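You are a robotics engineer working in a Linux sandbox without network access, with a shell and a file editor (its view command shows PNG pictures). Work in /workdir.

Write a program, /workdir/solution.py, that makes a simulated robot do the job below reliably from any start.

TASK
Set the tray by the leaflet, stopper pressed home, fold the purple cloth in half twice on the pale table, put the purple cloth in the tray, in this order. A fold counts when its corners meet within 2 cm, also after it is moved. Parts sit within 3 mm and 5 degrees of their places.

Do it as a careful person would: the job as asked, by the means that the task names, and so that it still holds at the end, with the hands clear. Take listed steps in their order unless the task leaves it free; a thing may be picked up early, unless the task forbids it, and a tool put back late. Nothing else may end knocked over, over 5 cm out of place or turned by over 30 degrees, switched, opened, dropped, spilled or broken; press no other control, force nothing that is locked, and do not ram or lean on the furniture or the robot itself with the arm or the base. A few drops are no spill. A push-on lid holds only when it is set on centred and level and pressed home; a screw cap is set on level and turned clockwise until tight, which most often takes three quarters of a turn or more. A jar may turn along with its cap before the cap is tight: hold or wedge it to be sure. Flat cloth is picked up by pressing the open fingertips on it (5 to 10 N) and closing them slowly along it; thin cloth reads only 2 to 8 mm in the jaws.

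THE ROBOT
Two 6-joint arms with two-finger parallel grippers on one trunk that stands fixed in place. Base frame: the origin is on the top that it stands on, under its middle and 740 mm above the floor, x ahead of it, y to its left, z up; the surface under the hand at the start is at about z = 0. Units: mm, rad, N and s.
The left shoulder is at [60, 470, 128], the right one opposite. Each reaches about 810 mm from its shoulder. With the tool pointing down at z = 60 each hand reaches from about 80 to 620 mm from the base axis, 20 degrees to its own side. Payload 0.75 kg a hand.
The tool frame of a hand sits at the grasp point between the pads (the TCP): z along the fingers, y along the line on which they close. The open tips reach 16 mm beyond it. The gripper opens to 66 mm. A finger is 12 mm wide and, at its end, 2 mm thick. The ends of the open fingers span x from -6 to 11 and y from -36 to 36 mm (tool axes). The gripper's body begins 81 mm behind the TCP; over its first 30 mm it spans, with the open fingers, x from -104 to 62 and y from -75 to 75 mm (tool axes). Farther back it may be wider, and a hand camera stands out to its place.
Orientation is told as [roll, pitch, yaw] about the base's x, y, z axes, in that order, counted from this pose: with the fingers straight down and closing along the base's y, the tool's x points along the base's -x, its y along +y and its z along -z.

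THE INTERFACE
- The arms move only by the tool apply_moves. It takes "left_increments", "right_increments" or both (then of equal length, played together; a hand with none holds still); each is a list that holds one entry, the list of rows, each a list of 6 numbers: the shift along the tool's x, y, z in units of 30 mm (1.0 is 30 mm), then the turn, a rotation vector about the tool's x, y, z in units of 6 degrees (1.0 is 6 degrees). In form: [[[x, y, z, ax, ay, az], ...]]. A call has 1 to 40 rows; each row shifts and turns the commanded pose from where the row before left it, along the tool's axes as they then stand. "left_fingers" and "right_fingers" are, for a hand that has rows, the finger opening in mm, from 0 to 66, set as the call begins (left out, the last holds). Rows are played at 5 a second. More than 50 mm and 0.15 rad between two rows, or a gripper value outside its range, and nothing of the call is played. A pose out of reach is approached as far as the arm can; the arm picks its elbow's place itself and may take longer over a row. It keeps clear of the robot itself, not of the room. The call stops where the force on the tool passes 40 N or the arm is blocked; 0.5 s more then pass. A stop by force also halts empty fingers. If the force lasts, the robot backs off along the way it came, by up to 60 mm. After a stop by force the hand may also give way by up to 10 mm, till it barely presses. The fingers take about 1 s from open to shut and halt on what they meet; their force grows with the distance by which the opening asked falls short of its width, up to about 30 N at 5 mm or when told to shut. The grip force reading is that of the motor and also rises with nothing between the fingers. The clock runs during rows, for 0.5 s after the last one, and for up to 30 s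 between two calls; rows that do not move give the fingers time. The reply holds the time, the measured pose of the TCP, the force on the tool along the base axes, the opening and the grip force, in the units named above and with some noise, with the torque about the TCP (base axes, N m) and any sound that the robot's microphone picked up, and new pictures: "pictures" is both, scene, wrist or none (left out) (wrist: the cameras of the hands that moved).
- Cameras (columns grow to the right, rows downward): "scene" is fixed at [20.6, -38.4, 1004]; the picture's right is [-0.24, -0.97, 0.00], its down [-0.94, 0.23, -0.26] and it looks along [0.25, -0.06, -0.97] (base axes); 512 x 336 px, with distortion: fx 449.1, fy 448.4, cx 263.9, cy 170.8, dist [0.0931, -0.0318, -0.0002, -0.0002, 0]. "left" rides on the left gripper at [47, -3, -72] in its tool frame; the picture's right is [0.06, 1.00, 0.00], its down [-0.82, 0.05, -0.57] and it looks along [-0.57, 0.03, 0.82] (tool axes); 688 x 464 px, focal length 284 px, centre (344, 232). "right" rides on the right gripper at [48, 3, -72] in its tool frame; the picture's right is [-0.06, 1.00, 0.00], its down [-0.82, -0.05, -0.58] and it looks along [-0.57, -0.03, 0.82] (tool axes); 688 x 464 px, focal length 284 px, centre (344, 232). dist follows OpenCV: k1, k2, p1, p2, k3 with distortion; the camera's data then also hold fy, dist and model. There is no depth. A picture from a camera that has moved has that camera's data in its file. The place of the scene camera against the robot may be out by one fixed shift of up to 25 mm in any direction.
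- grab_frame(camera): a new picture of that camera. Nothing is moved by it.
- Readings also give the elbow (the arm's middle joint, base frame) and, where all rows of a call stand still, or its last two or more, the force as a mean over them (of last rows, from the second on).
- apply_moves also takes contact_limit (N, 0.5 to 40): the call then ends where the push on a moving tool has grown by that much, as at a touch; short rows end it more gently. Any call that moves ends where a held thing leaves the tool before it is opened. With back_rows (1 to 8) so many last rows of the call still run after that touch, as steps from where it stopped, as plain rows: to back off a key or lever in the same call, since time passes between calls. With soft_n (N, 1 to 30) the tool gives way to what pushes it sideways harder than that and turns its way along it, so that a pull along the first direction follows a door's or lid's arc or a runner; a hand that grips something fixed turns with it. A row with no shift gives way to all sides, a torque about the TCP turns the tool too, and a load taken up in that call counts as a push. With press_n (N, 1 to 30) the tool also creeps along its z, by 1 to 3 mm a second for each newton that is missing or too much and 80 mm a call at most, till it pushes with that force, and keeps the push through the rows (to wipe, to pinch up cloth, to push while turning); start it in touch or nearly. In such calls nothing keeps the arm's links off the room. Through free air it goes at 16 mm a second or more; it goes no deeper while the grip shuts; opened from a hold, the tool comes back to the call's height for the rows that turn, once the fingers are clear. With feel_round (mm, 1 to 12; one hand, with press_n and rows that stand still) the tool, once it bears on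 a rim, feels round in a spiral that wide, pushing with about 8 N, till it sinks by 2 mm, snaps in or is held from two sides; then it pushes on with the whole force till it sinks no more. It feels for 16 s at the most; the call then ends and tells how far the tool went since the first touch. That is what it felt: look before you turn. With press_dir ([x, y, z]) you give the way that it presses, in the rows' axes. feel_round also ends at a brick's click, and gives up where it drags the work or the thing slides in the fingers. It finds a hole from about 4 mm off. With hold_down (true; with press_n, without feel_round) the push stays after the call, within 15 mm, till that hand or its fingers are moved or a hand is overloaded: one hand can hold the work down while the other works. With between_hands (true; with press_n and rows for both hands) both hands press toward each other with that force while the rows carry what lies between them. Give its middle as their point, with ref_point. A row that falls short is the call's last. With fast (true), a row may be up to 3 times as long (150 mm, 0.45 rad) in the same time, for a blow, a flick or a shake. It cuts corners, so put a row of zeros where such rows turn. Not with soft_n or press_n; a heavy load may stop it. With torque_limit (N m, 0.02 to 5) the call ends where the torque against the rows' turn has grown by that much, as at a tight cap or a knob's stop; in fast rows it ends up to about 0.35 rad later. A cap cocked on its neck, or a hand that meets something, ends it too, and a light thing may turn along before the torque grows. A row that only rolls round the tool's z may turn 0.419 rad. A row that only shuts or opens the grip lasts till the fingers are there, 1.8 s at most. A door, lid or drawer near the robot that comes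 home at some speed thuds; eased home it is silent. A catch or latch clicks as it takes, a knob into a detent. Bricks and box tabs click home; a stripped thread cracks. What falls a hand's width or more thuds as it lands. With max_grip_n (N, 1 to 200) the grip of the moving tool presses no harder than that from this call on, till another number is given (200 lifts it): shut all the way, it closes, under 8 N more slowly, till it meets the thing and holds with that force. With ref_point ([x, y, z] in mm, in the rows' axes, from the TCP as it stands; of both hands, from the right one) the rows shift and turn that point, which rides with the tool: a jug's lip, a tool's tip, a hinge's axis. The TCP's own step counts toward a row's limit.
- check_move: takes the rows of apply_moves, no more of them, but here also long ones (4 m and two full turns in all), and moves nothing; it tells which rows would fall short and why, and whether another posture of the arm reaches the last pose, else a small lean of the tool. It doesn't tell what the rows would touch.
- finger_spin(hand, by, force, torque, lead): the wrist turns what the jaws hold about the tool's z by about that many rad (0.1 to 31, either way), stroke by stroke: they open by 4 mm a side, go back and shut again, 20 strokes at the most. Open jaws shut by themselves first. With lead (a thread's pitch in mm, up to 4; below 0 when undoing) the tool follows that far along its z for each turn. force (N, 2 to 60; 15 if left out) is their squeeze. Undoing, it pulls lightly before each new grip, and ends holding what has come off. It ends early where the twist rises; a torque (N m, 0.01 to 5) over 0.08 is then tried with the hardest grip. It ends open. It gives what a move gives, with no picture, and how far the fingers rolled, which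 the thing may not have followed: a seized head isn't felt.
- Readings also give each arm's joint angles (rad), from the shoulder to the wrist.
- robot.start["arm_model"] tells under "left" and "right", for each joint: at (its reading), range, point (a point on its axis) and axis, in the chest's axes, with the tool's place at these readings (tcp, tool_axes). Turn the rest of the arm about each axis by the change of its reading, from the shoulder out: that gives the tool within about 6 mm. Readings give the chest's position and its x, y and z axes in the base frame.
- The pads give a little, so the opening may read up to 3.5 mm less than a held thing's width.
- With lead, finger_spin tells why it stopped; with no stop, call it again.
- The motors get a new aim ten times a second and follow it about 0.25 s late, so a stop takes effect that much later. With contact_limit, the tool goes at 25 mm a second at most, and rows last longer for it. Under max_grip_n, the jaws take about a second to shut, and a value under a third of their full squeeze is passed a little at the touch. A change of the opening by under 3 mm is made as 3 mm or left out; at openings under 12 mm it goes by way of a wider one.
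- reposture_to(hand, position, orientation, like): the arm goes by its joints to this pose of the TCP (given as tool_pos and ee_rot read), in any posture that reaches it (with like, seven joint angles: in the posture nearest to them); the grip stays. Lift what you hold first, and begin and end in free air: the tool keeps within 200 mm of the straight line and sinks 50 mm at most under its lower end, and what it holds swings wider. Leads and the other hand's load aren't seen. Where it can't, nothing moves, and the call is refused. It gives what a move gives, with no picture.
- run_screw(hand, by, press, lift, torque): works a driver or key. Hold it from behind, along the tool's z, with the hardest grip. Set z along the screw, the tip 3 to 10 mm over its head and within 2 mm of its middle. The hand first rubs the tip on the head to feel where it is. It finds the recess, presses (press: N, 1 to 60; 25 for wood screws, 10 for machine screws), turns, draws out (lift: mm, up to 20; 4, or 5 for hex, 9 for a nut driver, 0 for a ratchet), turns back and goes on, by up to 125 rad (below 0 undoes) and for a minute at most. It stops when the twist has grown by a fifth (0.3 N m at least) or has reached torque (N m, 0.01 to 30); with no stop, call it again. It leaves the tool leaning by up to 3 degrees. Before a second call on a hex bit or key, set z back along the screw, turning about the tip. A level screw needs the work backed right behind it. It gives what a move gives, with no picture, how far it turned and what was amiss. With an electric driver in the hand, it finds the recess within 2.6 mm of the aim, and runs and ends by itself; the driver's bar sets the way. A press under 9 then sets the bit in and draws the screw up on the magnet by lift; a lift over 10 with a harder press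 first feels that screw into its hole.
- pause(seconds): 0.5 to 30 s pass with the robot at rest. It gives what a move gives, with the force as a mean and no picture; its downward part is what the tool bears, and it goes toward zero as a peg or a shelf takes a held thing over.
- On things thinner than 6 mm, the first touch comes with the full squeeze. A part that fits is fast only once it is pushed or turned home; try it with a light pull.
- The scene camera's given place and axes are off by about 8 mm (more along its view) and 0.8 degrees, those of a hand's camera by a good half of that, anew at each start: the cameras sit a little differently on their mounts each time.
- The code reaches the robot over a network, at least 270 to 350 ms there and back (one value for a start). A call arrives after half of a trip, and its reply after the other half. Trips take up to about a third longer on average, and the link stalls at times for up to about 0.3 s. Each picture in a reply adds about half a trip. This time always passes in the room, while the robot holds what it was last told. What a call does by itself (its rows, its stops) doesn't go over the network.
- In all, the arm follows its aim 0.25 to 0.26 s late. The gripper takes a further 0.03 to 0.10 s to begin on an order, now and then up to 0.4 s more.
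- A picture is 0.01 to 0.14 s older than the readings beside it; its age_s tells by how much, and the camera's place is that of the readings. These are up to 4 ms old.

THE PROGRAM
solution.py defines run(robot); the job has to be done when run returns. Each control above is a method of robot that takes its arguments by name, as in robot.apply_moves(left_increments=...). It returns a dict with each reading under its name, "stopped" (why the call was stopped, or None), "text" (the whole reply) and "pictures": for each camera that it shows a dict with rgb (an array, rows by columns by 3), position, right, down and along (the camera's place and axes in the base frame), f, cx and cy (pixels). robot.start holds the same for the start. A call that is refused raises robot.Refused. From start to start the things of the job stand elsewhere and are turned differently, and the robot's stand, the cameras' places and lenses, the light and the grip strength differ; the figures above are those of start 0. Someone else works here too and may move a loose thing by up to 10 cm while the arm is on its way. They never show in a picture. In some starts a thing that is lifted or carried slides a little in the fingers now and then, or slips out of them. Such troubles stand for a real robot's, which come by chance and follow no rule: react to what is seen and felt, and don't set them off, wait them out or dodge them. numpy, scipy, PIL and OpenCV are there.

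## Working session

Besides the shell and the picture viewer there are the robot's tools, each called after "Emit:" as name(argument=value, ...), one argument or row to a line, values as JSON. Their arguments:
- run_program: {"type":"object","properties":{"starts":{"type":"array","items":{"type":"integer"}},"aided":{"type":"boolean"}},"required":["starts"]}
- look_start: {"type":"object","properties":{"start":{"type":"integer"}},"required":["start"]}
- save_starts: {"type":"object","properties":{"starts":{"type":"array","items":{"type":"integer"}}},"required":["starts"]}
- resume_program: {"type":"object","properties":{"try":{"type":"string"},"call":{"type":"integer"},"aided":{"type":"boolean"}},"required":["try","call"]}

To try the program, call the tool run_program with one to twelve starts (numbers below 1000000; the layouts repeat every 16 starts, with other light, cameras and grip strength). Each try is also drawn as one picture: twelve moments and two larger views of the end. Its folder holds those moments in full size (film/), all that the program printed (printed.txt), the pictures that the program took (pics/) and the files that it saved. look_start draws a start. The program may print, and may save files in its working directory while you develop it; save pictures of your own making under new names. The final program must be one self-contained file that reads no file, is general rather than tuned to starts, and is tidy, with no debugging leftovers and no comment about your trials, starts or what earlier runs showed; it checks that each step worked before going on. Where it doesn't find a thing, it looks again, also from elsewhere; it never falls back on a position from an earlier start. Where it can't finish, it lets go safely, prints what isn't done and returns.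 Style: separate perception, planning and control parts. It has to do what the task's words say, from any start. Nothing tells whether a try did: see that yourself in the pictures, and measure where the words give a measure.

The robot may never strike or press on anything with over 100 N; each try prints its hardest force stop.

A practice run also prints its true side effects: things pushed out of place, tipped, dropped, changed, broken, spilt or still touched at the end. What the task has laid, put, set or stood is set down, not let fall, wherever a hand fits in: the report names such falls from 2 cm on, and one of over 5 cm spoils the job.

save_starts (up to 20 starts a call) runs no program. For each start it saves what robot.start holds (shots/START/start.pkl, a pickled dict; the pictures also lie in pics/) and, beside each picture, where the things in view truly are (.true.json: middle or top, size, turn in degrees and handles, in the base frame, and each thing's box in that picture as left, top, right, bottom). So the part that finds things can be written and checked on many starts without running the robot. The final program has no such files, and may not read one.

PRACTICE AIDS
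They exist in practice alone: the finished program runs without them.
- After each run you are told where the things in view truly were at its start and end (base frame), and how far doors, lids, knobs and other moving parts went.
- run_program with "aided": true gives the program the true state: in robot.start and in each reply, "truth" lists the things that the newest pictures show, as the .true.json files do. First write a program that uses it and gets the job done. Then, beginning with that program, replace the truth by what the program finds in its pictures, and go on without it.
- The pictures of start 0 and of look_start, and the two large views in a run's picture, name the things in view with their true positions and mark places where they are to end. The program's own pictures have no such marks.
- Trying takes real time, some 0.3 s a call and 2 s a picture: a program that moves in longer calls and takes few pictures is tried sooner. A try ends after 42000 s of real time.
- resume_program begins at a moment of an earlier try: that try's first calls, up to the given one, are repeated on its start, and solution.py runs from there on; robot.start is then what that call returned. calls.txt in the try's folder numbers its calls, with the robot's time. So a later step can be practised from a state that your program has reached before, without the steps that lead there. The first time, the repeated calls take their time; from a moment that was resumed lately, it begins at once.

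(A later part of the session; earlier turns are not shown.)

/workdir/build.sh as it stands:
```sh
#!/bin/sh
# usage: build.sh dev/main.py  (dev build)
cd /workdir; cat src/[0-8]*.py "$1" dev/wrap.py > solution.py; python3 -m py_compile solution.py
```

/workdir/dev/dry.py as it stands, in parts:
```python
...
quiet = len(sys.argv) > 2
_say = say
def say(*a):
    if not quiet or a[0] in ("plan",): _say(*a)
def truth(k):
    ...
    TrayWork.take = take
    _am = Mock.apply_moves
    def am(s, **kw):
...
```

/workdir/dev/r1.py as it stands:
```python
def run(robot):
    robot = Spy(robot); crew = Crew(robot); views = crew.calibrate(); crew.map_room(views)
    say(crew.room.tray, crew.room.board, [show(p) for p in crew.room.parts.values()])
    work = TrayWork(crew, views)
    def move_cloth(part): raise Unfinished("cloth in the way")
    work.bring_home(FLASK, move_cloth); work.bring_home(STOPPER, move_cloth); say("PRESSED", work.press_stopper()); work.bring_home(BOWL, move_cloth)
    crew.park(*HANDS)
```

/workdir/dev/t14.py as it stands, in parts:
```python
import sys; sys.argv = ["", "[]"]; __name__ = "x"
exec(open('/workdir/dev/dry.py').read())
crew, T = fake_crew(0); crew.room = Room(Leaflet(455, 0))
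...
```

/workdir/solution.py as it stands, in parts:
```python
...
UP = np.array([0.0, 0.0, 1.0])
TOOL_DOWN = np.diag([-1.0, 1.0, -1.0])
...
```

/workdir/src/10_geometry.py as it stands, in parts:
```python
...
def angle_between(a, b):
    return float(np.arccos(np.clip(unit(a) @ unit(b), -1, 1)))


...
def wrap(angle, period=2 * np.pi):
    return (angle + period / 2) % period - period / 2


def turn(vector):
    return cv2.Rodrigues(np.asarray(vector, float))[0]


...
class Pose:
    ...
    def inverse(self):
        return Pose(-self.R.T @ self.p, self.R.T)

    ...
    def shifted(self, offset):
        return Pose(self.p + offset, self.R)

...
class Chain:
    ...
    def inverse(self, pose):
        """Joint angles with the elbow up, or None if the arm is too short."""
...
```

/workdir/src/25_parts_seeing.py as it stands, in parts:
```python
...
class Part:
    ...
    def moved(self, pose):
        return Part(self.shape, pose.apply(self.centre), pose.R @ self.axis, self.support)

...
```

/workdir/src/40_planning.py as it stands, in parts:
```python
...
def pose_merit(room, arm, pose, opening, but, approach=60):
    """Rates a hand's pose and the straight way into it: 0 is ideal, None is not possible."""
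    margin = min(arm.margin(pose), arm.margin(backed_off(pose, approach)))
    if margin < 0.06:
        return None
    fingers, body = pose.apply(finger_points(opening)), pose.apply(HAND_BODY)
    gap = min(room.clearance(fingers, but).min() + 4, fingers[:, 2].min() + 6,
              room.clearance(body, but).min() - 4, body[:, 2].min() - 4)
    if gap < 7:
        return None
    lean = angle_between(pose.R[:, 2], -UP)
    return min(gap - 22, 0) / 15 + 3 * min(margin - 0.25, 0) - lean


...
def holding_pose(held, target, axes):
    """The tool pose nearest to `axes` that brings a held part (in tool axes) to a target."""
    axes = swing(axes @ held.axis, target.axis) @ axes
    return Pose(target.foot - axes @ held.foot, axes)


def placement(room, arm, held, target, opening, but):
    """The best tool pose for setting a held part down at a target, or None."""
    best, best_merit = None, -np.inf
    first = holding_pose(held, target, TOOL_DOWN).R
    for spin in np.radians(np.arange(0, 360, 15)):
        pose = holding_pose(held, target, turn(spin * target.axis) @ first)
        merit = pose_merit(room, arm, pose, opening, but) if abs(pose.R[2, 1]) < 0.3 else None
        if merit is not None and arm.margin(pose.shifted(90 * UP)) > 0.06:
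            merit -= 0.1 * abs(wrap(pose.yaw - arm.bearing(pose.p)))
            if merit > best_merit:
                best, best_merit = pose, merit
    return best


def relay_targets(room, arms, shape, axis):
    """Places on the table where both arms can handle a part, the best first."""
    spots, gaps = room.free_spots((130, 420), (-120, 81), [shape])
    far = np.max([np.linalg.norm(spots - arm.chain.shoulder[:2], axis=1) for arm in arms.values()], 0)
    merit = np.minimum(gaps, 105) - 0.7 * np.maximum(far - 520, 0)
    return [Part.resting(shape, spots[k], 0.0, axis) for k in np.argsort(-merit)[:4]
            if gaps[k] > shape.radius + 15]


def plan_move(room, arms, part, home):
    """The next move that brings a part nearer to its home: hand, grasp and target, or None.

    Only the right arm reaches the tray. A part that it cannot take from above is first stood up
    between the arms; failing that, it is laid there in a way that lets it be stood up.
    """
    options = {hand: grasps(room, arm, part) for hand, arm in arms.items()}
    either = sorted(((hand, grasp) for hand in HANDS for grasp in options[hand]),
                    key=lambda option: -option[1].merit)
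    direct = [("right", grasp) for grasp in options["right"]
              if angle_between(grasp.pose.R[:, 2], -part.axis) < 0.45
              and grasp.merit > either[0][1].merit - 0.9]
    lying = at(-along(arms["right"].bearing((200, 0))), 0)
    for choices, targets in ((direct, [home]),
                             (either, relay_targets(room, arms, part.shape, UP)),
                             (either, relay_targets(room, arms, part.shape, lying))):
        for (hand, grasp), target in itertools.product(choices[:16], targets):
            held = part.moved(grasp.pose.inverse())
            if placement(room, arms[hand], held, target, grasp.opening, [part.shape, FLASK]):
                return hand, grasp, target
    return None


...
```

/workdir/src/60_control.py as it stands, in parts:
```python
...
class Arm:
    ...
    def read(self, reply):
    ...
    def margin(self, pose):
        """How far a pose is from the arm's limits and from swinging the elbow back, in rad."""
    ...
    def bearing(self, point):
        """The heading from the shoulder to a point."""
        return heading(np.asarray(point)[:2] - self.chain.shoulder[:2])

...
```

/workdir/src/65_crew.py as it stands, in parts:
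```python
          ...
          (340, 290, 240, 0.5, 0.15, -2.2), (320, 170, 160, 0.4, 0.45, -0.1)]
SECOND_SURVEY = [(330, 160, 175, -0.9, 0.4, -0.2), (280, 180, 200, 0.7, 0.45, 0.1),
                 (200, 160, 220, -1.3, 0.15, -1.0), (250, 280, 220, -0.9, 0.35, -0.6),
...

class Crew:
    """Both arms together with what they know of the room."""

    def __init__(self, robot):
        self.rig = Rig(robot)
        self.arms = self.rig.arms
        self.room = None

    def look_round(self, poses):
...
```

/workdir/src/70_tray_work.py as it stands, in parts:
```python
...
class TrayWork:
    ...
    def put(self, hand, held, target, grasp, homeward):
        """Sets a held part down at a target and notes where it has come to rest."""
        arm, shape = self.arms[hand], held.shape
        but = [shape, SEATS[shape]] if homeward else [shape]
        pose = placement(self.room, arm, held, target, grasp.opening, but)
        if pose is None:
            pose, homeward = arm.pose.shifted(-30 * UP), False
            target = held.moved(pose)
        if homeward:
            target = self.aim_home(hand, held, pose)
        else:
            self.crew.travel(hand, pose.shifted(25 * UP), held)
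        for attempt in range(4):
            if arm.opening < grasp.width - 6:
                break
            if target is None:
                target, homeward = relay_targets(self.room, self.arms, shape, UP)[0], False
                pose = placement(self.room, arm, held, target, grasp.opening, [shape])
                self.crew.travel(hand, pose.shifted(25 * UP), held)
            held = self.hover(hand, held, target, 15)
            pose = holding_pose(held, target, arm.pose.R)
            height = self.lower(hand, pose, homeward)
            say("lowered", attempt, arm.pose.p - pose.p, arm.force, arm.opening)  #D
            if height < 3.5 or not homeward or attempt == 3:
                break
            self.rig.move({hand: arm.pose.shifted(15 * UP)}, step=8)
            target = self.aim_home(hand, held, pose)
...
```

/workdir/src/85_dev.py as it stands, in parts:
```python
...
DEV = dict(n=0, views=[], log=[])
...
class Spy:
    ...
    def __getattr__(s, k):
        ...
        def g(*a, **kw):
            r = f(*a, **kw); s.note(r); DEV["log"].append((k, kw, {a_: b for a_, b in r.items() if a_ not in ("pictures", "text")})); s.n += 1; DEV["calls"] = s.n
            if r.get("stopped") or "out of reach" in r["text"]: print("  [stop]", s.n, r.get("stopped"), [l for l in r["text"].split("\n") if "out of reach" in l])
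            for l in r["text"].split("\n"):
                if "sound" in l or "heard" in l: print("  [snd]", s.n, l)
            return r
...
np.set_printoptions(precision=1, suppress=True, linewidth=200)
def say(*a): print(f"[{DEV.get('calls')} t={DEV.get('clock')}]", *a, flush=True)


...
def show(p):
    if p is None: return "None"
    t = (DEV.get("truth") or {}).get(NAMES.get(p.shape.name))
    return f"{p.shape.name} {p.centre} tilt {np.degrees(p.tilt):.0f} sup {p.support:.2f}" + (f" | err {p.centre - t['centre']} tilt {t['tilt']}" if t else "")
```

```bash
cd /workdir && python3 - <<'E'
p='/workdir/src/65_crew.py'; s=open(p).read()
i=s.index("SECOND_SURVEY ="); j=s.index("class Crew")
s=s[:i]+'''SECOND_SURVEY = [(330, 160, 175, -0.9, 0.4, -0.2), (280, 180, 200, 0.5, 0.35, -0.2),
                 (210, 150, 220, -1.3, 0.15, -1.0), (290, 230, 220, -0.9, 0.3, -0.6),
                 (380, 340, 200, -0.2, 0.1, -0.8), (360, 240, 180, -0.6, 0.4, -0.5)]


'''+s[j:]
open(p,'w').write(s)
E
timeout 550 python3 dev/dry.py "range(16)" q 2>&1 | cut -c1-170 | sed 's/\[None t=None\] //; s/np.float64//g; s/np.//g'
```

```text
== layout 0
plan flask ('right', -0.2, 36.0, False_, -2.6, array([ 0.2,  0.1, -1. ]), array([ 367.8, -470.6,    8. ]), 0.0)
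plan stopper ('left', (-0.2), 25.0, False_, -3.1, array([ 0.,  0., -1.]), array([150., -40.,   0.]), 0.0)
plan stopper ('right', (-0.8), 25.0, False_, -2.9, array([-0., -0., -1.]), array([ 367.8, -470.6,   61. ]), 0.0)
plan bowl ('left', -0.01, 57.5, False_, -1.6, array([ 0., -0., -1.]), array([150., -40.,   0.]), 0.0)
plan bowl ('right', -0.0, 57.5, False_, -2.9, array([-0., -0., -1.]), array([ 271. , -463.8,    8. ]), 0.0)
  ok rows 978 t 3
== layout 1
plan flask ('right', -0.4, 36.0, False_, -2.9, array([ 0.4,  0.1, -0.9]), array([ 425.7, -465.4,    8. ]), 0.0)
plan stopper ('left', (-0.2), 25.0, False_, -3.1, array([ 0.,  0., -1.]), array([150., -40.,   0.]), 0.0)
plan stopper ('right', (-0.8), 25.0, False_, -2.9, array([-0., -0., -1.]), array([ 425.8, -465.3,   60.9]), 0.0)
plan bowl ('right', -0.2, 57.5, False_, -1.6, array([ 0. ,  0.2, -1. ]), array([ 329.6, -478.9,    8. ]), 0.0)
  ok rows 844 t 3
== layout 2
plan flask ('right', -0.2, 36.0, False_, -3.1, array([ 0.2,  0. , -1. ]), array([ 373.3, -460. ,    8. ]), 0.0)
plan stopper ('left', (-0.2), 25.0, False_, -3.1, array([ 0.,  0., -1.]), array([150., -40.,   0.]), 0.0)
plan stopper ('right', (-0.8), 25.0, False_, -2.9, array([-0., -0., -1.]), array([ 373.4, -460. ,   61. ]), 0.0)
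plan bowl ('left', (-0.06), 57.5, False_, -1.0, array([ 0.,  0., -1.]), array([150., -40.,   0.]), 0.0)
plan bowl ('right', -0.0, 57.5, False_, -2.9, array([-0., -0., -1.]), array([ 276.4, -465.1,    8. ]), 0.0)
  ok rows 957 t 4
== layout 3
plan flask ('left', 0.0, 36.0, False_, -3.1, array([ 0.,  0., -1.]), array([150., -40.,   0.]), 0.0)
plan flask ('right', -0.0, 36.0, False_, -2.9, array([-0., -0., -1.]), array([ 407.3, -467. ,    8. ]), 0.0)
plan stopper ('left', (-0.2), 25.0, False_, -3.1, array([ 0.,  0., -1.]), array([150., -40.,   0.]), 0.0)
plan stopper ('right', (-0.79), 25.0, False_, 0.3, array([-0., -0., -1.]), array([ 407.3, -467.1,   61. ]), 0.0)
plan bowl ('right', -0.4, 57.5, False_, -2.9, array([ 0.4,  0.1, -0.9]), array([ 310.4, -472.1,    8. ]), 0.0)
  ok rows 975 t 4
== layout 4
plan flask ('right', -0.2, 36.0, False_, -3.1, array([ 0.2,  0. , -1. ]), array([ 360.7, -493.4,    8. ]), 0.0)
plan stopper ('left', (-0.2), 25.0, False_, -3.1, array([ 0.,  0., -1.]), array([130., -60.,   0.]), 0.0)
plan stopper ('right', (-0.79), 25.0, False_, -2.9, array([-0., -0., -1.]), array([ 360.7, -493.4,   61. ]), 0.0)
plan bowl ('left', -0.07, 57.5, False_, -2.1, array([-0.1, -0. , -1. ]), array([130., -60.,   0.]), 0.0)
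plan bowl ('right', -0.0, 57.5, False_, -2.9, array([-0.,  0., -1.]), array([ 264.6, -506.9,    8. ]), 0.0)
  ok rows 973 t 4
== layout 5
plan flask ('left', (-1.64), 21.0, False_, -0.2, array([-0.1,  0. , -1. ]), array([130., -40.,   0.]), 0.0)
plan flask ('right', -0.0, 36.0, False_, -2.6, array([-0.,  0., -1.]), array([ 371.8, -523.7,    8. ]), 0.0)
plan stopper ('left', (-0.2), 25.0, False_, -3.1, array([ 0.,  0., -1.]), array([130., -40.,   0.]), 0.0)
plan stopper ('right', (-0.8), 25.0, False_, 0.3, array([ 0.,  0., -1.]), array([ 371.8, -523.7,   61. ]), 0.0)
plan bowl ('right', 0.0, 57.5, False_, -3.1, array([ 0.,  0., -1.]), array([ 280.6, -490.5,    8. ]), 0.0)
  ok rows 1001 t 4
== layout 6
plan flask ('right', -0.4, 36.0, False_, -2.6, array([ 0.3,  0.2, -0.9]), array([ 336.8, -444.6,    8. ]), 0.0)
plan stopper ('left', (-0.2), 25.0, False_, -3.1, array([ 0.,  0., -1.]), array([150., -40.,   0.]), 0.0)
plan stopper ('right', (-0.8), 25.0, False_, -2.9, array([-0., -0., -1.]), array([ 336.9, -444.6,   61. ]), 0.0)
plan bowl ('left', -0.24, 57.5, False_, -1.6, array([-0.1,  0.2, -1. ]), array([150., -40.,   0.]), 0.0)
plan bowl ('right', -0.0, 57.5, False_, -2.9, array([-0.,  0., -1.]), array([ 240. , -437.8,    8. ]), 0.0)
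  ok rows 982 t 3
== layout 7
plan flask ('left', (-1.67), 21.0, False_, 0.8, array([ 0.,  0., -1.]), array([150., -40.,   0.]), 0.0)
plan flask ('right', (-0.0), 36.0, False_, -2.9, array([-0., -0., -1.]), array([ 363. , -422.7,    8. ]), 0.0)
plan stopper ('left', (-0.2), 25.0, False_, -3.1, array([ 0.,  0., -1.]), array([150., -40.,   0.]), 0.0)
plan stopper ('right', (-0.8), 25.0, False_, 0.3, array([-0., -0., -1.]), array([ 363.2, -422.7,   61. ]), 0.0)
plan bowl ('left', (-0.36), 57.5, False_, -1.0, array([-0.1,  0.2, -1. ]), array([150., -40.,   0.]), 0.0)
plan bowl ('right', -0.0, 57.5, False_, -2.9, array([-0., -0., -1.]), array([ 268.9, -446.1,    8. ]), 0.0)
  ok rows 1045 t 4
== layout 8
plan flask ('right', 0.0, 36.0, False_, -2.1, array([ 0.,  0., -1.]), array([ 370.4, -486.3,    8. ]), 0.0)
plan stopper ('left', (-0.2), 25.0, False_, -3.1, array([ 0.,  0., -1.]), array([150., -40.,   0.]), 0.0)
plan stopper ('right', (-0.8), 25.0, False_, -2.9, array([-0., -0., -1.]), array([ 370.3, -486.3,   61. ]), 0.0)
plan bowl ('left', (-0.17), 57.5, False_, -1.0, array([ 0.,  0., -1.]), array([150., -40.,   0.]), 0.0)
plan bowl ('right', -0.0, 57.5, False_, -2.9, array([-0., -0., -1.]), array([ 274.6, -471.2,    8. ]), 0.0)
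  ok rows 949 t 3
== layout 9
plan flask ('left', 0.0, 36.0, False_, -3.1, array([ 0.,  0., -1.]), array([150., -40.,   0.]), 0.0)
plan flask ('right', -0.0, 36.0, False_, -2.9, array([-0., -0., -1.]), array([ 380.7, -423.4,    8. ]), 0.0)
plan stopper ('left', (-0.2), 25.0, False_, -3.1, array([ 0.,  0., -1.]), array([150., -40.,   0.]), 0.0)
plan stopper ('right', (-0.79), 25.0, False_, 1.3, array([-0., -0., -1.]), array([ 380.7, -423.4,   61. ]), 0.0)
plan bowl ('left', 0.0, 57.5, False_, -3.1, array([ 0.,  0., -1.]), array([150., -40.,   0.]), 0.0)
plan bowl ('right', -0.0, 57.5, False_, -2.9, array([-0., -0., -1.]), array([ 284.6, -436.9,    8. ]), 0.0)
  ok rows 1077 t 4
== layout 10
plan flask ('left', 0.0, 36.0, False_, -3.1, array([ 0.,  0., -1.]), array([150., -40.,   0.]), 0.0)
plan flask ('right', (-0.0), 36.0, False_, -2.9, array([-0., -0., -1.]), array([ 442.2, -445.5,    8. ]), 0.0)
plan stopper ('left', (-0.2), 25.0, False_, -3.1, array([ 0.,  0., -1.]), array([150., -40.,   0.]), 0.0)
plan stopper ('right', (-0.8), 25.0, False_, -2.9, array([-0., -0., -1.]), array([ 442.3, -445.5,   61. ]), 0.0)
plan bowl ('right', (-0.87), 57.5, False_, -4.2, array([-0.2,  0.3, -0.9]), array([ 350.5, -477.1,    8. ]), 0.0)
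  ok rows 976 t 4
== layout 11
plan flask ('right', (-0.47), 36.0, False_, -1.8, array([ 0.1,  0.4, -0.9]), array([ 368.3, -447.7,    8. ]), 0.0)
plan stopper ('left', (-0.2), 25.0, False_, -3.1, array([ 0.,  0., -1.]), array([150., -40.,   0.]), 0.0)
plan stopper ('right', (-0.81), 25.0, False_, -2.9, array([-0., -0., -1.]), array([ 368.4, -447.7,   61. ]), 0.0)
plan bowl ('left', -0.2, 57.5, False_, -0.8, array([-0.1,  0.1, -1. ]), array([150., -40.,   0.]), 0.0)
plan bowl ('right', -0.0, 57.5, False_, -2.9, array([-0., -0., -1.]), array([ 272.2, -434.2,    8. ]), 0.0)
  ok rows 949 t 3
== layout 12
plan flask ('right', (-0.46), 36.0, False_, 0.5, array([ 0.2,  0.1, -1. ]), array([ 434.8, -488. ,    8. ]), 0.0)
plan stopper ('left', (-0.2), 25.0, False_, -3.1, array([ 0.,  0., -1.]), array([150., -40.,   0.]), 0.0)
plan stopper ('right', (-0.8), 25.0, False_, 0.3, array([-0., -0., -1.]), array([ 434.9, -488.2,   61. ]), 0.0)
plan bowl ('left', 0.0, 57.5, False_, -3.1, array([ 0.,  0., -1.]), array([150., -40.,   0.]), 0.0)
plan bowl ('right', -0.0, 57.5, False_, -2.9, array([-0., -0., -1.]), array([ 342.6, -518. ,    8. ]), 0.0)
  ok rows 938 t 3
== layout 13
plan flask ('right', 0.0, 36.0, False_, -1.3, array([ 0.,  0., -1.]), array([ 405.7, -481.8,    8. ]), 0.0)
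plan stopper ('left', (-0.2), 25.0, False_, -3.1, array([ 0.,  0., -1.]), array([150., -40.,   0.]), 0.0)
plan stopper ('right', (-0.8), 25.0, False_, -2.9, array([-0., -0., -1.]), array([ 405.7, -481.8,   61. ]), 0.0)
plan bowl ('right', -0.4, 57.5, False_, -2.6, array([ 0.3,  0.2, -0.9]), array([ 309. , -490.3,    8. ]), 0.0)
  ok rows 859 t 2
== layout 14
plan flask ('right', -0.2, 36.0, False_, -2.6, array([ 0.2,  0.1, -1. ]), array([ 365.2, -455.9,    8. ]), 0.0)
plan stopper ('left', (-0.2), 25.0, False_, -3.1, array([ 0.,  0., -1.]), array([130.,  40.,   0.]), 0.0)
plan stopper ('right', (-0.8), 25.0, False_, 0.3, array([-0., -0., -1.]), array([ 365.2, -455.9,   61. ]), 0.0)
plan bowl ('right', -0.2, 57.5, False_, -2.6, array([ 0.2,  0.1, -1. ]), array([ 268.2, -454.3,    8. ]), 0.0)
  ok rows 880 t 3
== layout 15
plan flask ('right', (-1.28), 36.0, False_, -2.0, array([ 0.1,  0.1, -1. ]), array([160.3,  -5.5,  17.5]), 1.6)
plan flask ('right', (-2.78), 21.0, False_, 1.3, array([ 0.1,  0.4, -0.9]), array([150., -40.,   0.]), 0.0)
plan flask ('right', (-0.01), 36.0, False_, 1.0, array([ 0.,  0., -1.]), array([ 383.5, -451.6,    8. ]), 0.0)
plan stopper ('left', (-0.2), 25.0, False_, -3.1, array([ 0.,  0., -1.]), array([150., -40.,   0.]), 0.0)
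plan stopper ('right', (-0.8), 25.0, False_, -2.9, array([-0., -0., -1.]), array([ 383.5, -451.6,   61. ]), 0.0)
plan bowl ('left', (-0.08), 57.5, False_, -1.0, array([ 0.,  0., -1.]), array([150., -40.,   0.]), 0.0)
plan bowl ('right', -0.0, 57.5, False_, -2.9, array([-0., -0., -1.]), array([ 288.2, -470.1,    8. ]), 0.0)
  ok rows 1163 t 6
```

```bash
cd /workdir && python3 - <<'E'
p='/workdir/src/40_planning.py'; s=open(p).read()
s=s.replace('''    lean = angle_between(pose.R[:, 2], -UP)
    return min(gap - 22, 0) / 15 + 3 * min(margin - 0.25, 0) - lean
''','''    lean, twist = angle_between(pose.R[:, 2], -UP), abs(wrap(pose.yaw - arm.bearing(pose.p)))
    return min(gap - 22, 0) / 15 + 3 * min(margin - 0.25, 0) - lean - lean ** 2 / 2 - 0.08 * twist
''')
i=s.index("def placement("); j=s.index("def relay_targets")
s=s[:i]+'''def placement(room, arm, held, target, opening, but):
    """The best tool pose for setting a held part down at a target, and its merit."""
    best, best_merit = None, -np.inf
    first = holding_pose(held, target, TOOL_DOWN).R
    for spin in np.radians(np.arange(0, 360, 15)):
        pose = holding_pose(held, target, turn(spin * target.axis if target.tilt < 0.1 else 0 * UP) @ first)
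        merit = pose_merit(room, arm, pose, opening, but) if abs(pose.R[2, 1]) < 0.3 else None
        if merit is not None and merit > best_merit and arm.margin(pose.shifted(90 * UP)) > 0.06:
            best, best_merit = pose, merit
    return best, best_merit


'''.replace("turn(spin * target.axis if target.tilt < 0.1 else 0 * UP)","turn(spin * target.axis)")+s[j:]
s=s.replace('''        for (hand, grasp), target in itertools.product(choices[:16], targets):
            held = part.moved(grasp.pose.inverse())
            if placement(room, arms[hand], held, target, grasp.opening, [part.shape, FLASK]):
                return hand, grasp, target
    return None
''','''        best, best_merit = None, -np.inf
        for (hand, grasp), target in itertools.product(choices[:30], targets[:3]):
            if grasp.merit < best_merit + 0.2:
                break
            merit = grasp.merit + placement(room, arms[hand], part.moved(grasp.pose.inverse()), target,
                                            grasp.opening, [part.shape, SEATS[part.shape]])[1]
            if merit > best_merit + 0.1:
                best, best_merit = (hand, grasp, target), merit
        if best:
            return best
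    return None
''').replace("np.argsort(-merit)[:4]","np.argsort(-merit)[:3]").replace("targets[:3]","targets")
open(p,'w').write(s)
p='/workdir/src/70_tray_work.py'; s=open(p).read()
s=s.replace("grasp.opening, but)\n","grasp.opening, but)[0]\n").replace("grasp.opening, [shape])\n","grasp.opening, [shape])[0]\n")
open(p,'w').write(s)
p='/workdir/src/85_dev.py'; s=open(p).read()
s=s.replace('''def say(*a): print(f"[{DEV.get('calls')} t={DEV.get('clock')}]", *a, flush=True)''','''def fmt(x):
    if isinstance(x, (tuple, list)): return "(" + " ".join(map(fmt, x)) + ")"
    if isinstance(x, (float, np.floating)): return f"{x:.3g}"
    if isinstance(x, np.ndarray): return "[" + " ".join(f"{v:.1f}" if abs(v) < 30 else f"{v:.0f}" for v in x.ravel()) + "]"
    return str(x)
def say(*a):
    open("log.txt", "a").write(f"{DEV.get('calls')} t={DEV.get('clock') or 0:.0f} " + " ".join(map(fmt, a)) + "\\n")
    if DEV.get("echo"): print(" ".join(map(fmt, a)))''').replace('print("  [stop]", s.n,','say("  [stop]",').replace('print("  [snd]", s.n, l)','say("  [snd]", l)')
s=s.replace('''f"{p.shape.name} {p.centre} tilt {np.degrees(p.tilt):.0f} sup {p.support:.2f}" + (f" | err {p.centre - t['centre']} tilt {t['tilt']}" if t else "")''','''f"{p.shape.name} {fmt(p.centre)} tilt {np.degrees(p.tilt):.0f} sup {p.support:.2f}" + (f" | err {fmt(p.centre - t['centre'])} {t['tilt']}" if t else "")''')
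open(p,'w').write(s)
p='/workdir/dev/dry.py'; s=open(p).read()
s=s.replace("_say = say\n","_say = say; DEV['echo'] = 1\n").replace('a[0] in ("plan",)','a[0] == "plan" and a[1] in sys.argv[2]')
s=s.replace("    _am = Mock","    _pd = Crew.press_down; Crew.press_down = lambda s, h, p, lag: _pd(s, h, p.shifted(2.3 * UP), lag, 0) * 0\n    _am = Mock")
open(p,'w').write(s)
E
timeout 550 python3 dev/dry.py "[5,15,7]" flask 2>&1 | cut -c1-170; sed -i 's/say(crew.room.tray, crew.room.board, /say(crew.room.tray.support, crew.room.board.support, /' dev/r1.py; ./build.sh dev/r1.py
```

```text
== layout 5
plan flask (left -2.34 21 False -0.2 [-0.3 0.0 -1.0] [130 -40 0.0] 0)
plan flask (right -0.01 36 False 1.3 [0.0 -0.0 -1.0] [372 -524 8.0] 0)
  ok rows 887 t 5
== layout 15
plan flask (right -1.51 36 False -2 [0.1 0.1 -1.0] [160 -5.5 17.5] 1.6)
plan flask (right -0.44 36 False 1.3 [0.0 0.0 -1.0] [160 -5.5 17.5] 1.6)
plan flask (right -0.44 36 False 1.3 [0.0 0.0 -1.0] [160 -5.5 17.5] 1.6)
plan flask (right -0.44 36 False 1.3 [0.0 0.0 -1.0] [160 -5.5 17.5] 1.6)
plan flask (right -0.44 36 False 1.3 [0.0 0.0 -1.0] [160 -5.5 17.5] 1.6)
plan flask (right -0.44 36 False 1.3 [0.0 0.0 -1.0] [160 -5.5 17.5] 1.6)
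plan flask (right -0.44 36 False 1.3 [0.0 0.0 -1.0] [160 -5.5 17.5] 1.6)
plan flask (right -0.44 36 False 1.3 [0.0 0.0 -1.0] [160 -5.5 17.5] 1.6)
plan flask (right -0.44 36 False 1.3 [0.0 0.0 -1.0] [160 -5.5 17.5] 1.6)
plan flask (right -0.44 36 False 1.3 [0.0 0.0 -1.0] [160 -5.5 17.5] 1.6)
plan flask (right -0.44 36 False 1.3 [0.0 0.0 -1.0] [160 -5.5 17.5] 1.6)
plan flask (right -0.44 36 False 1.3 [0.0 0.0 -1.0] [160 -5.5 17.5] 1.6)
  EXC Unfinished('the flask is not in its place') ['bring_home:1652']
== layout 7
plan flask (left -1.79 21 False -2.1 [0.0 0.0 -1.0] [150 -40 0.0] 0)
plan flask (right -0 36 False 1.3 [-0.0 -0.0 -1.0] [363 -423 8.0] 0)
  ok rows 921 t 5
```

```bash
cd /workdir && sed -i 's/choices\[:30\]/choices[:110]/' src/40_planning.py && timeout 550 python3 dev/dry.py "[5,15]" flask 2>&1 | cut -c1-170; ./build.sh dev/r1.py
```

```text
== layout 5
plan flask (left -2.34 21 False -0.2 [-0.3 0.0 -1.0] [130 -40 0.0] 0)
plan flask (right -0.01 36 False 1.3 [0.0 -0.0 -1.0] [372 -524 8.0] 0)
  ok rows 887 t 5
== layout 15
plan flask (right -1.51 36 False -2 [0.1 0.1 -1.0] [160 -5.5 17.5] 1.6)
plan flask (right -2.4 36 False 1.3 [0.2 0.8 -0.6] [150 -40 0.0] 0)
plan flask (right -0 36 False 1.3 [0.0 0.0 -1.0] [383 -452 8.0] 0)
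  ok rows 1099 t 7
```

Emit:
run_program(
  starts=[0,5,7,15],
  aided=true,
)

```text
start 0: the program ran to its end; ended at 42 s after 9 calls; force stops 0; side effects: none; picture: runs/028_start0/film.png
truly, at the start (base frame, mm): compress tray middle [320.0, -365.0, 11.0], turned -94.0 degrees; teal flask middle [435.0, 15.0, 36.0], turned 173.0 degrees; dipping bowl middle [394.0, 180.0, 25.0], turned 92.0 degrees; cork stopper middle [317.0, 234.0, 21.0], turned -66.0 degrees; purple cloth middle [379.0, -25.0, 21.0], its own corners [[407.0, 13.0, 3.0], [388.0, -100.0, 1.0], [336.0, 37.0, 21.0], [369.0, 97.0, 2.0]], 22% lying open; pale table top [335.0, -60.0, 0.0], turned -90.0 degrees; tray top [324.0, -320.0, 8.0], turned -94.0 degrees; leaflet middle [593.0, -53.0, 133.0], turned -95.0 degrees; small board middle [308.0, 230.0, 10.0], turned -66.0 degrees; yellow t-shirt middle [324.0, 445.0, 35.0], its own corners (two of the hem, then the upper outer ends) [[263.0, 443.0, 2.0], [320.0, 448.0, 1.0], [357.0, 352.0, 1.0], [280.0, 516.0, 1.0]], the middle of its top edge [407.0, 431.0, 2.0], 19% lying open
truly, at the end (base frame, mm): compress tray middle [320.0, -365.0, 11.0], turned -94.0 degrees; teal flask middle [435.0, 15.0, 36.0], turned 173.0 degrees; dipping bowl middle [394.0, 180.0, 25.0], turned 92.0 degrees; cork stopper middle [317.0, 234.0, 21.0], turned -66.0 degrees; purple cloth middle [379.0, -25.0, 21.0], its own corners [[407.0, 13.0, 3.0], [388.0, -100.0, 1.0], [336.0, 37.0, 21.0], [369.0, 97.0, 2.0]], 22% lying open; pale table top [335.0, -60.0, 0.0], turned -90.0 degrees; tray top [324.0, -320.0, 8.0], turned -94.0 degrees; yellow t-shirt middle [324.0, 445.0, 35.0], its own corners (two of the hem, then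 the upper outer ends) [[263.0, 443.0, 2.0], [320.0, 448.0, 1.0], [357.0, 352.0, 1.0], [280.0, 516.0, 1.0]], the middle of its top edge [407.0, 431.0, 2.0], 19% lying open; small board middle [308.0, 230.0, 10.0], turned -66.0 degrees; leaflet middle [593.0, -53.0, 133.0], turned -95.0 degrees
EXC Unfinished('the right hand has no way to [434.  13. 139.]') ['bring_home:1649', 'take:1508', 'inspect:1437', 'look:1425', 'travel:1413', 'route:1125']

start 5: the program ran to its end; ended at 511 s after 256 calls; force stops 0; side effects: none; picture: runs/028_start5/film.png
truly, at the start (base frame, mm): compress tray middle [355.0, -409.0, 11.0], turned -110.0 degrees; teal flask middle [234.0, 309.0, 18.0], turned -9.0 degrees; dipping bowl middle [447.0, -65.0, 21.0], turned -150.0 degrees; cork stopper middle [306.0, 185.0, 21.0], turned -99.0 degrees; purple cloth middle [298.0, -55.0, 18.0], its own corners [[336.0, -20.0, 2.0], [343.0, -150.0, 1.0], [275.0, 8.0, 34.0], [270.0, 65.0, 4.0]], 24% lying open; pale table top [335.0, -110.0, 0.0], turned -90.0 degrees; tray top [370.0, -367.0, 8.0], turned -110.0 degrees; small board middle [296.0, 187.0, 10.0], turned -99.0 degrees; leaflet middle [620.0, -110.0, 133.0], turned -90.0 degrees; yellow t-shirt middle [323.0, 395.0, 34.0], its own corners (two of the hem, then the upper outer ends) [[263.0, 393.0, 2.0], [320.0, 398.0, 1.0], [357.0, 302.0, 1.0], [280.0, 466.0, 1.0]], the middle of its top edge [407.0, 381.0, 2.0], 19% lying open
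truly, at the end (base frame, mm): compress tray middle [355.0, -409.0, 11.0], turned -110.0 degrees; teal flask middle [129.0, 39.0, 17.0], turned 168.0 degrees; dipping bowl middle [447.0, -65.0, 21.0], turned -150.0 degrees; cork stopper middle [306.0, 185.0, 21.0], turned -99.0 degrees; purple cloth middle [298.0, -55.0, 18.0], its own corners [[336.0, -20.0, 2.0], [343.0, -150.0, 1.0], [275.0, 8.0, 34.0], [270.0, 65.0, 4.0]], 24% lying open; tray top [370.0, -367.0, 8.0], turned -110.0 degrees; yellow t-shirt middle [323.0, 395.0, 34.0], its own corners (two of the hem, then the upper outer ends) [[263.0, 393.0, 2.0], [320.0, 398.0, 1.0], [357.0, 302.0, 1.0], [280.0, 466.0, 1.0]], the middle of its top edge [407.0, 381.0, 2.0], 19% lying open; small board middle [296.0, 187.0, 10.0], turned -99.0 degrees
EXC Unfinished('the flask is not in its place') ['bring_home:1652']

start 7: the program ran to its end; ended at 376 s after 180 calls; force stops 1, the hardest at 41 N; side effects: none; picture: runs/028_start7/film.png
truly, at the start (base frame, mm): compress tray middle [285.0, -337.0, 11.0], turned -76.0 degrees; teal flask middle [334.0, 143.0, 36.0], turned 156.0 degrees; dipping bowl middle [170.0, 300.0, 29.0], turned 126.0 degrees; cork stopper middle [282.0, 287.0, 21.0], turned -84.0 degrees; purple cloth middle [329.0, 91.0, 20.0], its own corners [[357.0, 130.0, 1.0], [363.0, 2.0, 1.0], [303.0, 122.0, 20.0], [353.0, 172.0, 35.0]], 28% lying open; pale table top [285.0, -10.0, 0.0], turned -90.0 degrees; tray top [274.0, -294.0, 8.0], turned -76.0 degrees; small board middle [272.0, 286.0, 10.0], turned -84.0 degrees; leaflet middle [574.0, -13.0, 133.0], turned -91.0 degrees; yellow t-shirt middle [274.0, 495.0, 35.0], its own corners (two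 of the hem, then the upper outer ends) [[213.0, 493.0, 2.0], [270.0, 498.0, 1.0], [307.0, 402.0, 1.0], [230.0, 566.0, 1.0]], the middle of its top edge [357.0, 481.0, 2.0], 19% lying open
truly, at the end (base frame, mm): compress tray middle [285.0, -337.0, 11.0], turned -76.0 degrees; teal flask middle [360.0, -424.0, 44.0], turned 52.0 degrees; dipping bowl middle [265.0, -447.0, 29.0], turned 68.0 degrees; cork stopper middle [360.0, -424.0, 81.0], turned 178.0 degrees; purple cloth middle [185.0, -40.0, 11.0], its own corners [[204.0, 37.0, 16.0], [332.0, -49.0, 1.0], [144.0, -24.0, 3.0], [42.0, -28.0, 1.0]], 30% lying open; pale table top [285.0, -10.0, 0.0], turned -90.0 degrees; tray top [274.0, -294.0, 8.0], turned -76.0 degrees; yellow t-shirt middle [274.0, 495.0, 35.0], its own corners (two of the hem, then the upper outer ends) [[213.0, 493.0, 2.0], [270.0, 498.0, 1.0], [307.0, 402.0, 1.0], [230.0, 566.0, 1.0]], the middle of its top edge [357.0, 481.0, 2.0], 19% lying open; small board middle [272.0, 286.0, 10.0], turned -84.0 degrees

start 15: the program ran to its end; ended at 372 s after 172 calls; force stops 0; side effects: none; picture: runs/028_start15/film.png
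truly, at the start (base frame, mm): compress tray middle [310.0, -362.0, 11.0], turned -79.0 degrees; teal flask middle [472.0, -31.0, 17.0], turned 67.0 degrees; dipping bowl middle [206.0, 246.0, 29.0], turned -36.0 degrees; cork stopper middle [314.0, 233.0, 21.0], turned -93.0 degrees; purple cloth middle [367.0, 41.0, 19.0], its own corners [[376.0, 73.0, 1.0], [347.0, -47.0, 13.0], [302.0, -66.0, 1.0], [290.0, 110.0, 1.0]], 31% lying open; pale table top [335.0, -60.0, 0.0], turned -90.0 degrees; tray top [301.0, -318.0, 8.0], turned -79.0 degrees; small board middle [304.0, 233.0, 10.0], turned -93.0 degrees; yellow t-shirt middle [323.0, 445.0, 35.0], its own corners (two of the hem, then the upper outer ends) [[262.0, 443.0, 2.0], [320.0, 448.0, 1.0], [357.0, 352.0, 1.0], [280.0, 516.0, 1.0]], the middle of its top edge [407.0, 431.0, 2.0], 19% lying open; leaflet middle [634.0, -87.0, 133.0], turned -90.0 degrees
truly, at the end (base frame, mm): compress tray middle [283.0, -298.0, 11.0], turned -76.0 degrees; teal flask middle [94.0, -116.0, 18.0], turned -28.0 degrees; cork stopper middle [149.0, -49.0, 11.0], turned -69.0 degrees; purple cloth middle [367.0, 41.0, 19.0], its own corners [[376.0, 73.0, 1.0], [344.0, -46.0, 13.0], [302.0, -66.0, 1.0], [290.0, 110.0, 1.0]], 31% lying open; tray top [272.0, -254.0, 8.0], turned -76.0 degrees; yellow t-shirt middle [323.0, 445.0, 35.0], its own corners (two of the hem, then the upper outer ends) [[262.0, 443.0, 2.0], [320.0, 448.0, 1.0], [357.0, 352.0, 1.0], [280.0, 516.0, 1.0]], the middle of its top edge [407.0, 431.0, 2.0], 19% lying open; small board middle [303.0, 234.0, 10.0], turned -92.0 degrees
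EXC Unfinished('the right hand cannot reach [158.  -6.  47.]') ['bring_home:1651', 'put:1571', 'let_go:1541', 'move:1297', 'commands_for:1204']
```

```bash
cd /workdir; cut -c1-150 runs/028_start7/log.txt
```

```text
8 t=25 cal True Leaflet(foot=np.float64(480.0), slant=np.float64(-0.009999999999999787)) 289 [0.8 3.0]
8 t=25 0.755 0.676 (small ring [372 -416 13.4] tilt 0 sup 0.77 large ring [278 -440 14.4] tilt 0 sup 0.67)
8 t=25 found flask [331 152 36] tilt 3 sup 0.31 | err [-3.3 9.0 0.0] 0
8 t=25 found stopper [276 293 20.2] tilt 1 sup 0.71 | err [-6.3 5.6 -0.8] 0
8 t=25 found bowl [163 301 28.1] tilt 0 sup 0.72 | err [-6.8 1.2 -0.9] 0
8 t=25 plan flask (left -2.1 36 True -0.5 [-0.0 0.0 -1.0] [150 -40 0.0] 0)
12 t=55 seen left flask [331 150 34] tilt 0 sup 0.52 | err [-2.7 7.3 -1.7] 0 last 0.39
17 t=68 gripped [1.3 2.7 -1.6] 35.9 32.7
20 t=75 held [-1.5 0.8 0.1] [-0.6 -0.0 0.0] 0.67
22 t=78   over 6 [0.2 -1.0 6.5]
23 t=80 lowered 0 [1.5 0.3 0.5] [-0.6 4.6 2.5] 35.6
29 t=89 check flask [152 -38 37] tilt 4 sup 0.71 | err [1.6 1.7 -2.0] 4 [-221 375 -7.3]
29 t=89 plan flask (right -0.08 36 False 1.3 [-0.0 -0.1 -1.0] [372 -416 8.4] 0)
33 t=103 seen right flask [152 -37 36] tilt 4 sup 0.77 | err [1.5 2.9 -2.8] 4 last 0.78
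41 t=116 gripped [0.2 -1.7 -2.0] 34.5 33.2
45 t=127 seat small ring [372 -417 11.7] tilt 0 sup 0.77 [0.4 -0.2 -1.7]
46 t=129 held [-0.1 0.2 -0.4] [-0.2 -0.0 -0.0] 0.7
51 t=136   over 13 [0.9 -0.5 13.0]
52 t=138   over 6 [-0.4 -0.7 6.0]
54 t=140 lowered 0 [0.4 -0.2 -0.6] [0.0 -1.9 19.3] 34.5
60 t=150 check flask [373 -416 42] tilt 0 sup 0.79 | err [12.8 7.6 -1.7] 0 [0.6 0.1 -0.4]
60 t=150 plan stopper (left -0.31 25 False -0.8 [0.0 0.0 -1.0] [150 -40 0.0] 0)
64 t=160 seen left stopper [276 292 20.1] tilt 0 sup 0.69 | err [-6.3 5.3 -0.9] 0 last 0.66
72 t=172 gripped [-0.7 0.9 -0.1] 23.2 33.2
75 t=180 held [-0.7 0.2 0.8] [-0.8 0.0 0.0] 0.66
79 t=185   over 6 [0.1 -0.6 6.0]
80 t=187 lowered 0 [0.6 -0.9 1.3] [-0.3 -0.7 4.9] 23.2
86 t=196 check stopper [151 -38 18.0] tilt 17 sup 0.73 | err [1.5 1.9 2.0] 11 [-223 375 -61]
86 t=196 plan stopper (right -0.11 25 False 1.3 [-0.0 -0.1 -1.0] [373 -416 68] 0)
90 t=209 seen right stopper [150 -37 14.9] tilt 10 sup 0.76 | err [1.3 3.0 -1.1] 11 last 0.73
95 t=218 gripped [0.1 -0.2 0.5] 23 33.8
99 t=229 seat flask [373 -416 42] tilt 0 sup 0.80 | err [13.0 7.6 -1.5] 0 [0.2 0.1 0.2]
100 t=232 held [0.2 0.3 -0.7] [-2.6 0.0 0.6] 0.63
103 t=236   over 13 [-0.2 0.2 13.3]
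104 t=237   over 6 [-0.1 0.1 5.7]
105 t=239   [snd] heard: snap
105 t=239 lowered 0 [2.3 0.4 2.2] [-0.6 -0.5 16.3] 23
111 t=248 check stopper [373 -416 81] tilt 0 sup 0.73 | err [13.0 7.9 -0.5] 0 [-0.0 0.3 1.1]
118 t=261 pressed 0.598 [3.5 -0.2 1.1] [-0.8 0.7 27.1] 14.1
122 t=267 check stopper [373 -416 81] tilt 7 sup 0.75 | err [12.7 7.5 0.5] 0 [0.1 -1.3 2.1]
126 t=274   [stop] stopped in row 4 (right hand): the force on the tool passed its limit at 41 N (the readings are from after the stop); the commanded
126 t=274 pressed -0.369 [2.9 1.6 0.8] [-1.2 0.3 25.7] 14.7
130 t=281 check stopper [373 -417 82] tilt 8 sup 0.74 | err [12.9 7.1 1.0] 0 [1.0 -1.6 2.6]
130 t=281 PRESSED False
130 t=281 plan bowl (left -0.43 57.5 False -1 [-0.1 0.2 -1.0] [150 -40 0.0] 0)
134 t=292 seen left bowl [163 302 27.4] tilt 0 sup 0.76 | err [-7.0 1.8 -1.6] 0 last 0.74
140 t=301 gripped [-0.3 0.5 0.3] 55.7 32.5
143 t=309 held [0.0 0.2 -0.1] [-0.2 -0.0 -0.0] 0.71
144 t=310   over 6 [-0.7 0.1 7.1]
145 t=312 lowered 0 [-0.3 -0.6 1.2] [1.9 -6.0 10.3] 55.7
151 t=320 check bowl [150 -39 23.2] tilt 4 sup 0.78 | err [1.1 2.7 -1.8] 6 [-128 399 -8.7]
151 t=320 plan bowl (right -0.07 57.5 False 1.3 [0.0 -0.1 -1.0] [278 -440 10.9] 0)
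154 t=331 seen right bowl [150 -39 23.7] tilt 6 sup 0.79 | err [1.2 2.8 -1.3] 6 last 0.78
161 t=342 gripped [-1.5 0.4 -0.2] 55.4 33.5
165 t=353 seat large ring [277 -442 9.2] tilt 0 sup 0.70 [-0.8 -2.4 -5.2]
166 t=355 held [-0.0 0.3 -0.2] [0.2 -0.0 0.0] 0.75
171 t=362   over 13 [0.5 0.3 14.2]
172 t=364   over 6 [0.3 0.5 5.2]
173 t=366 lowered 0 [1.4 -0.1 1.6] [-1.0 -0.3 20.2] 55.4
179 t=374 check bowl [279 -442 28.3] tilt 0 sup 0.58 | err [13.7 4.6 -0.7] 0 [1.2 -0.3 1.5]
```

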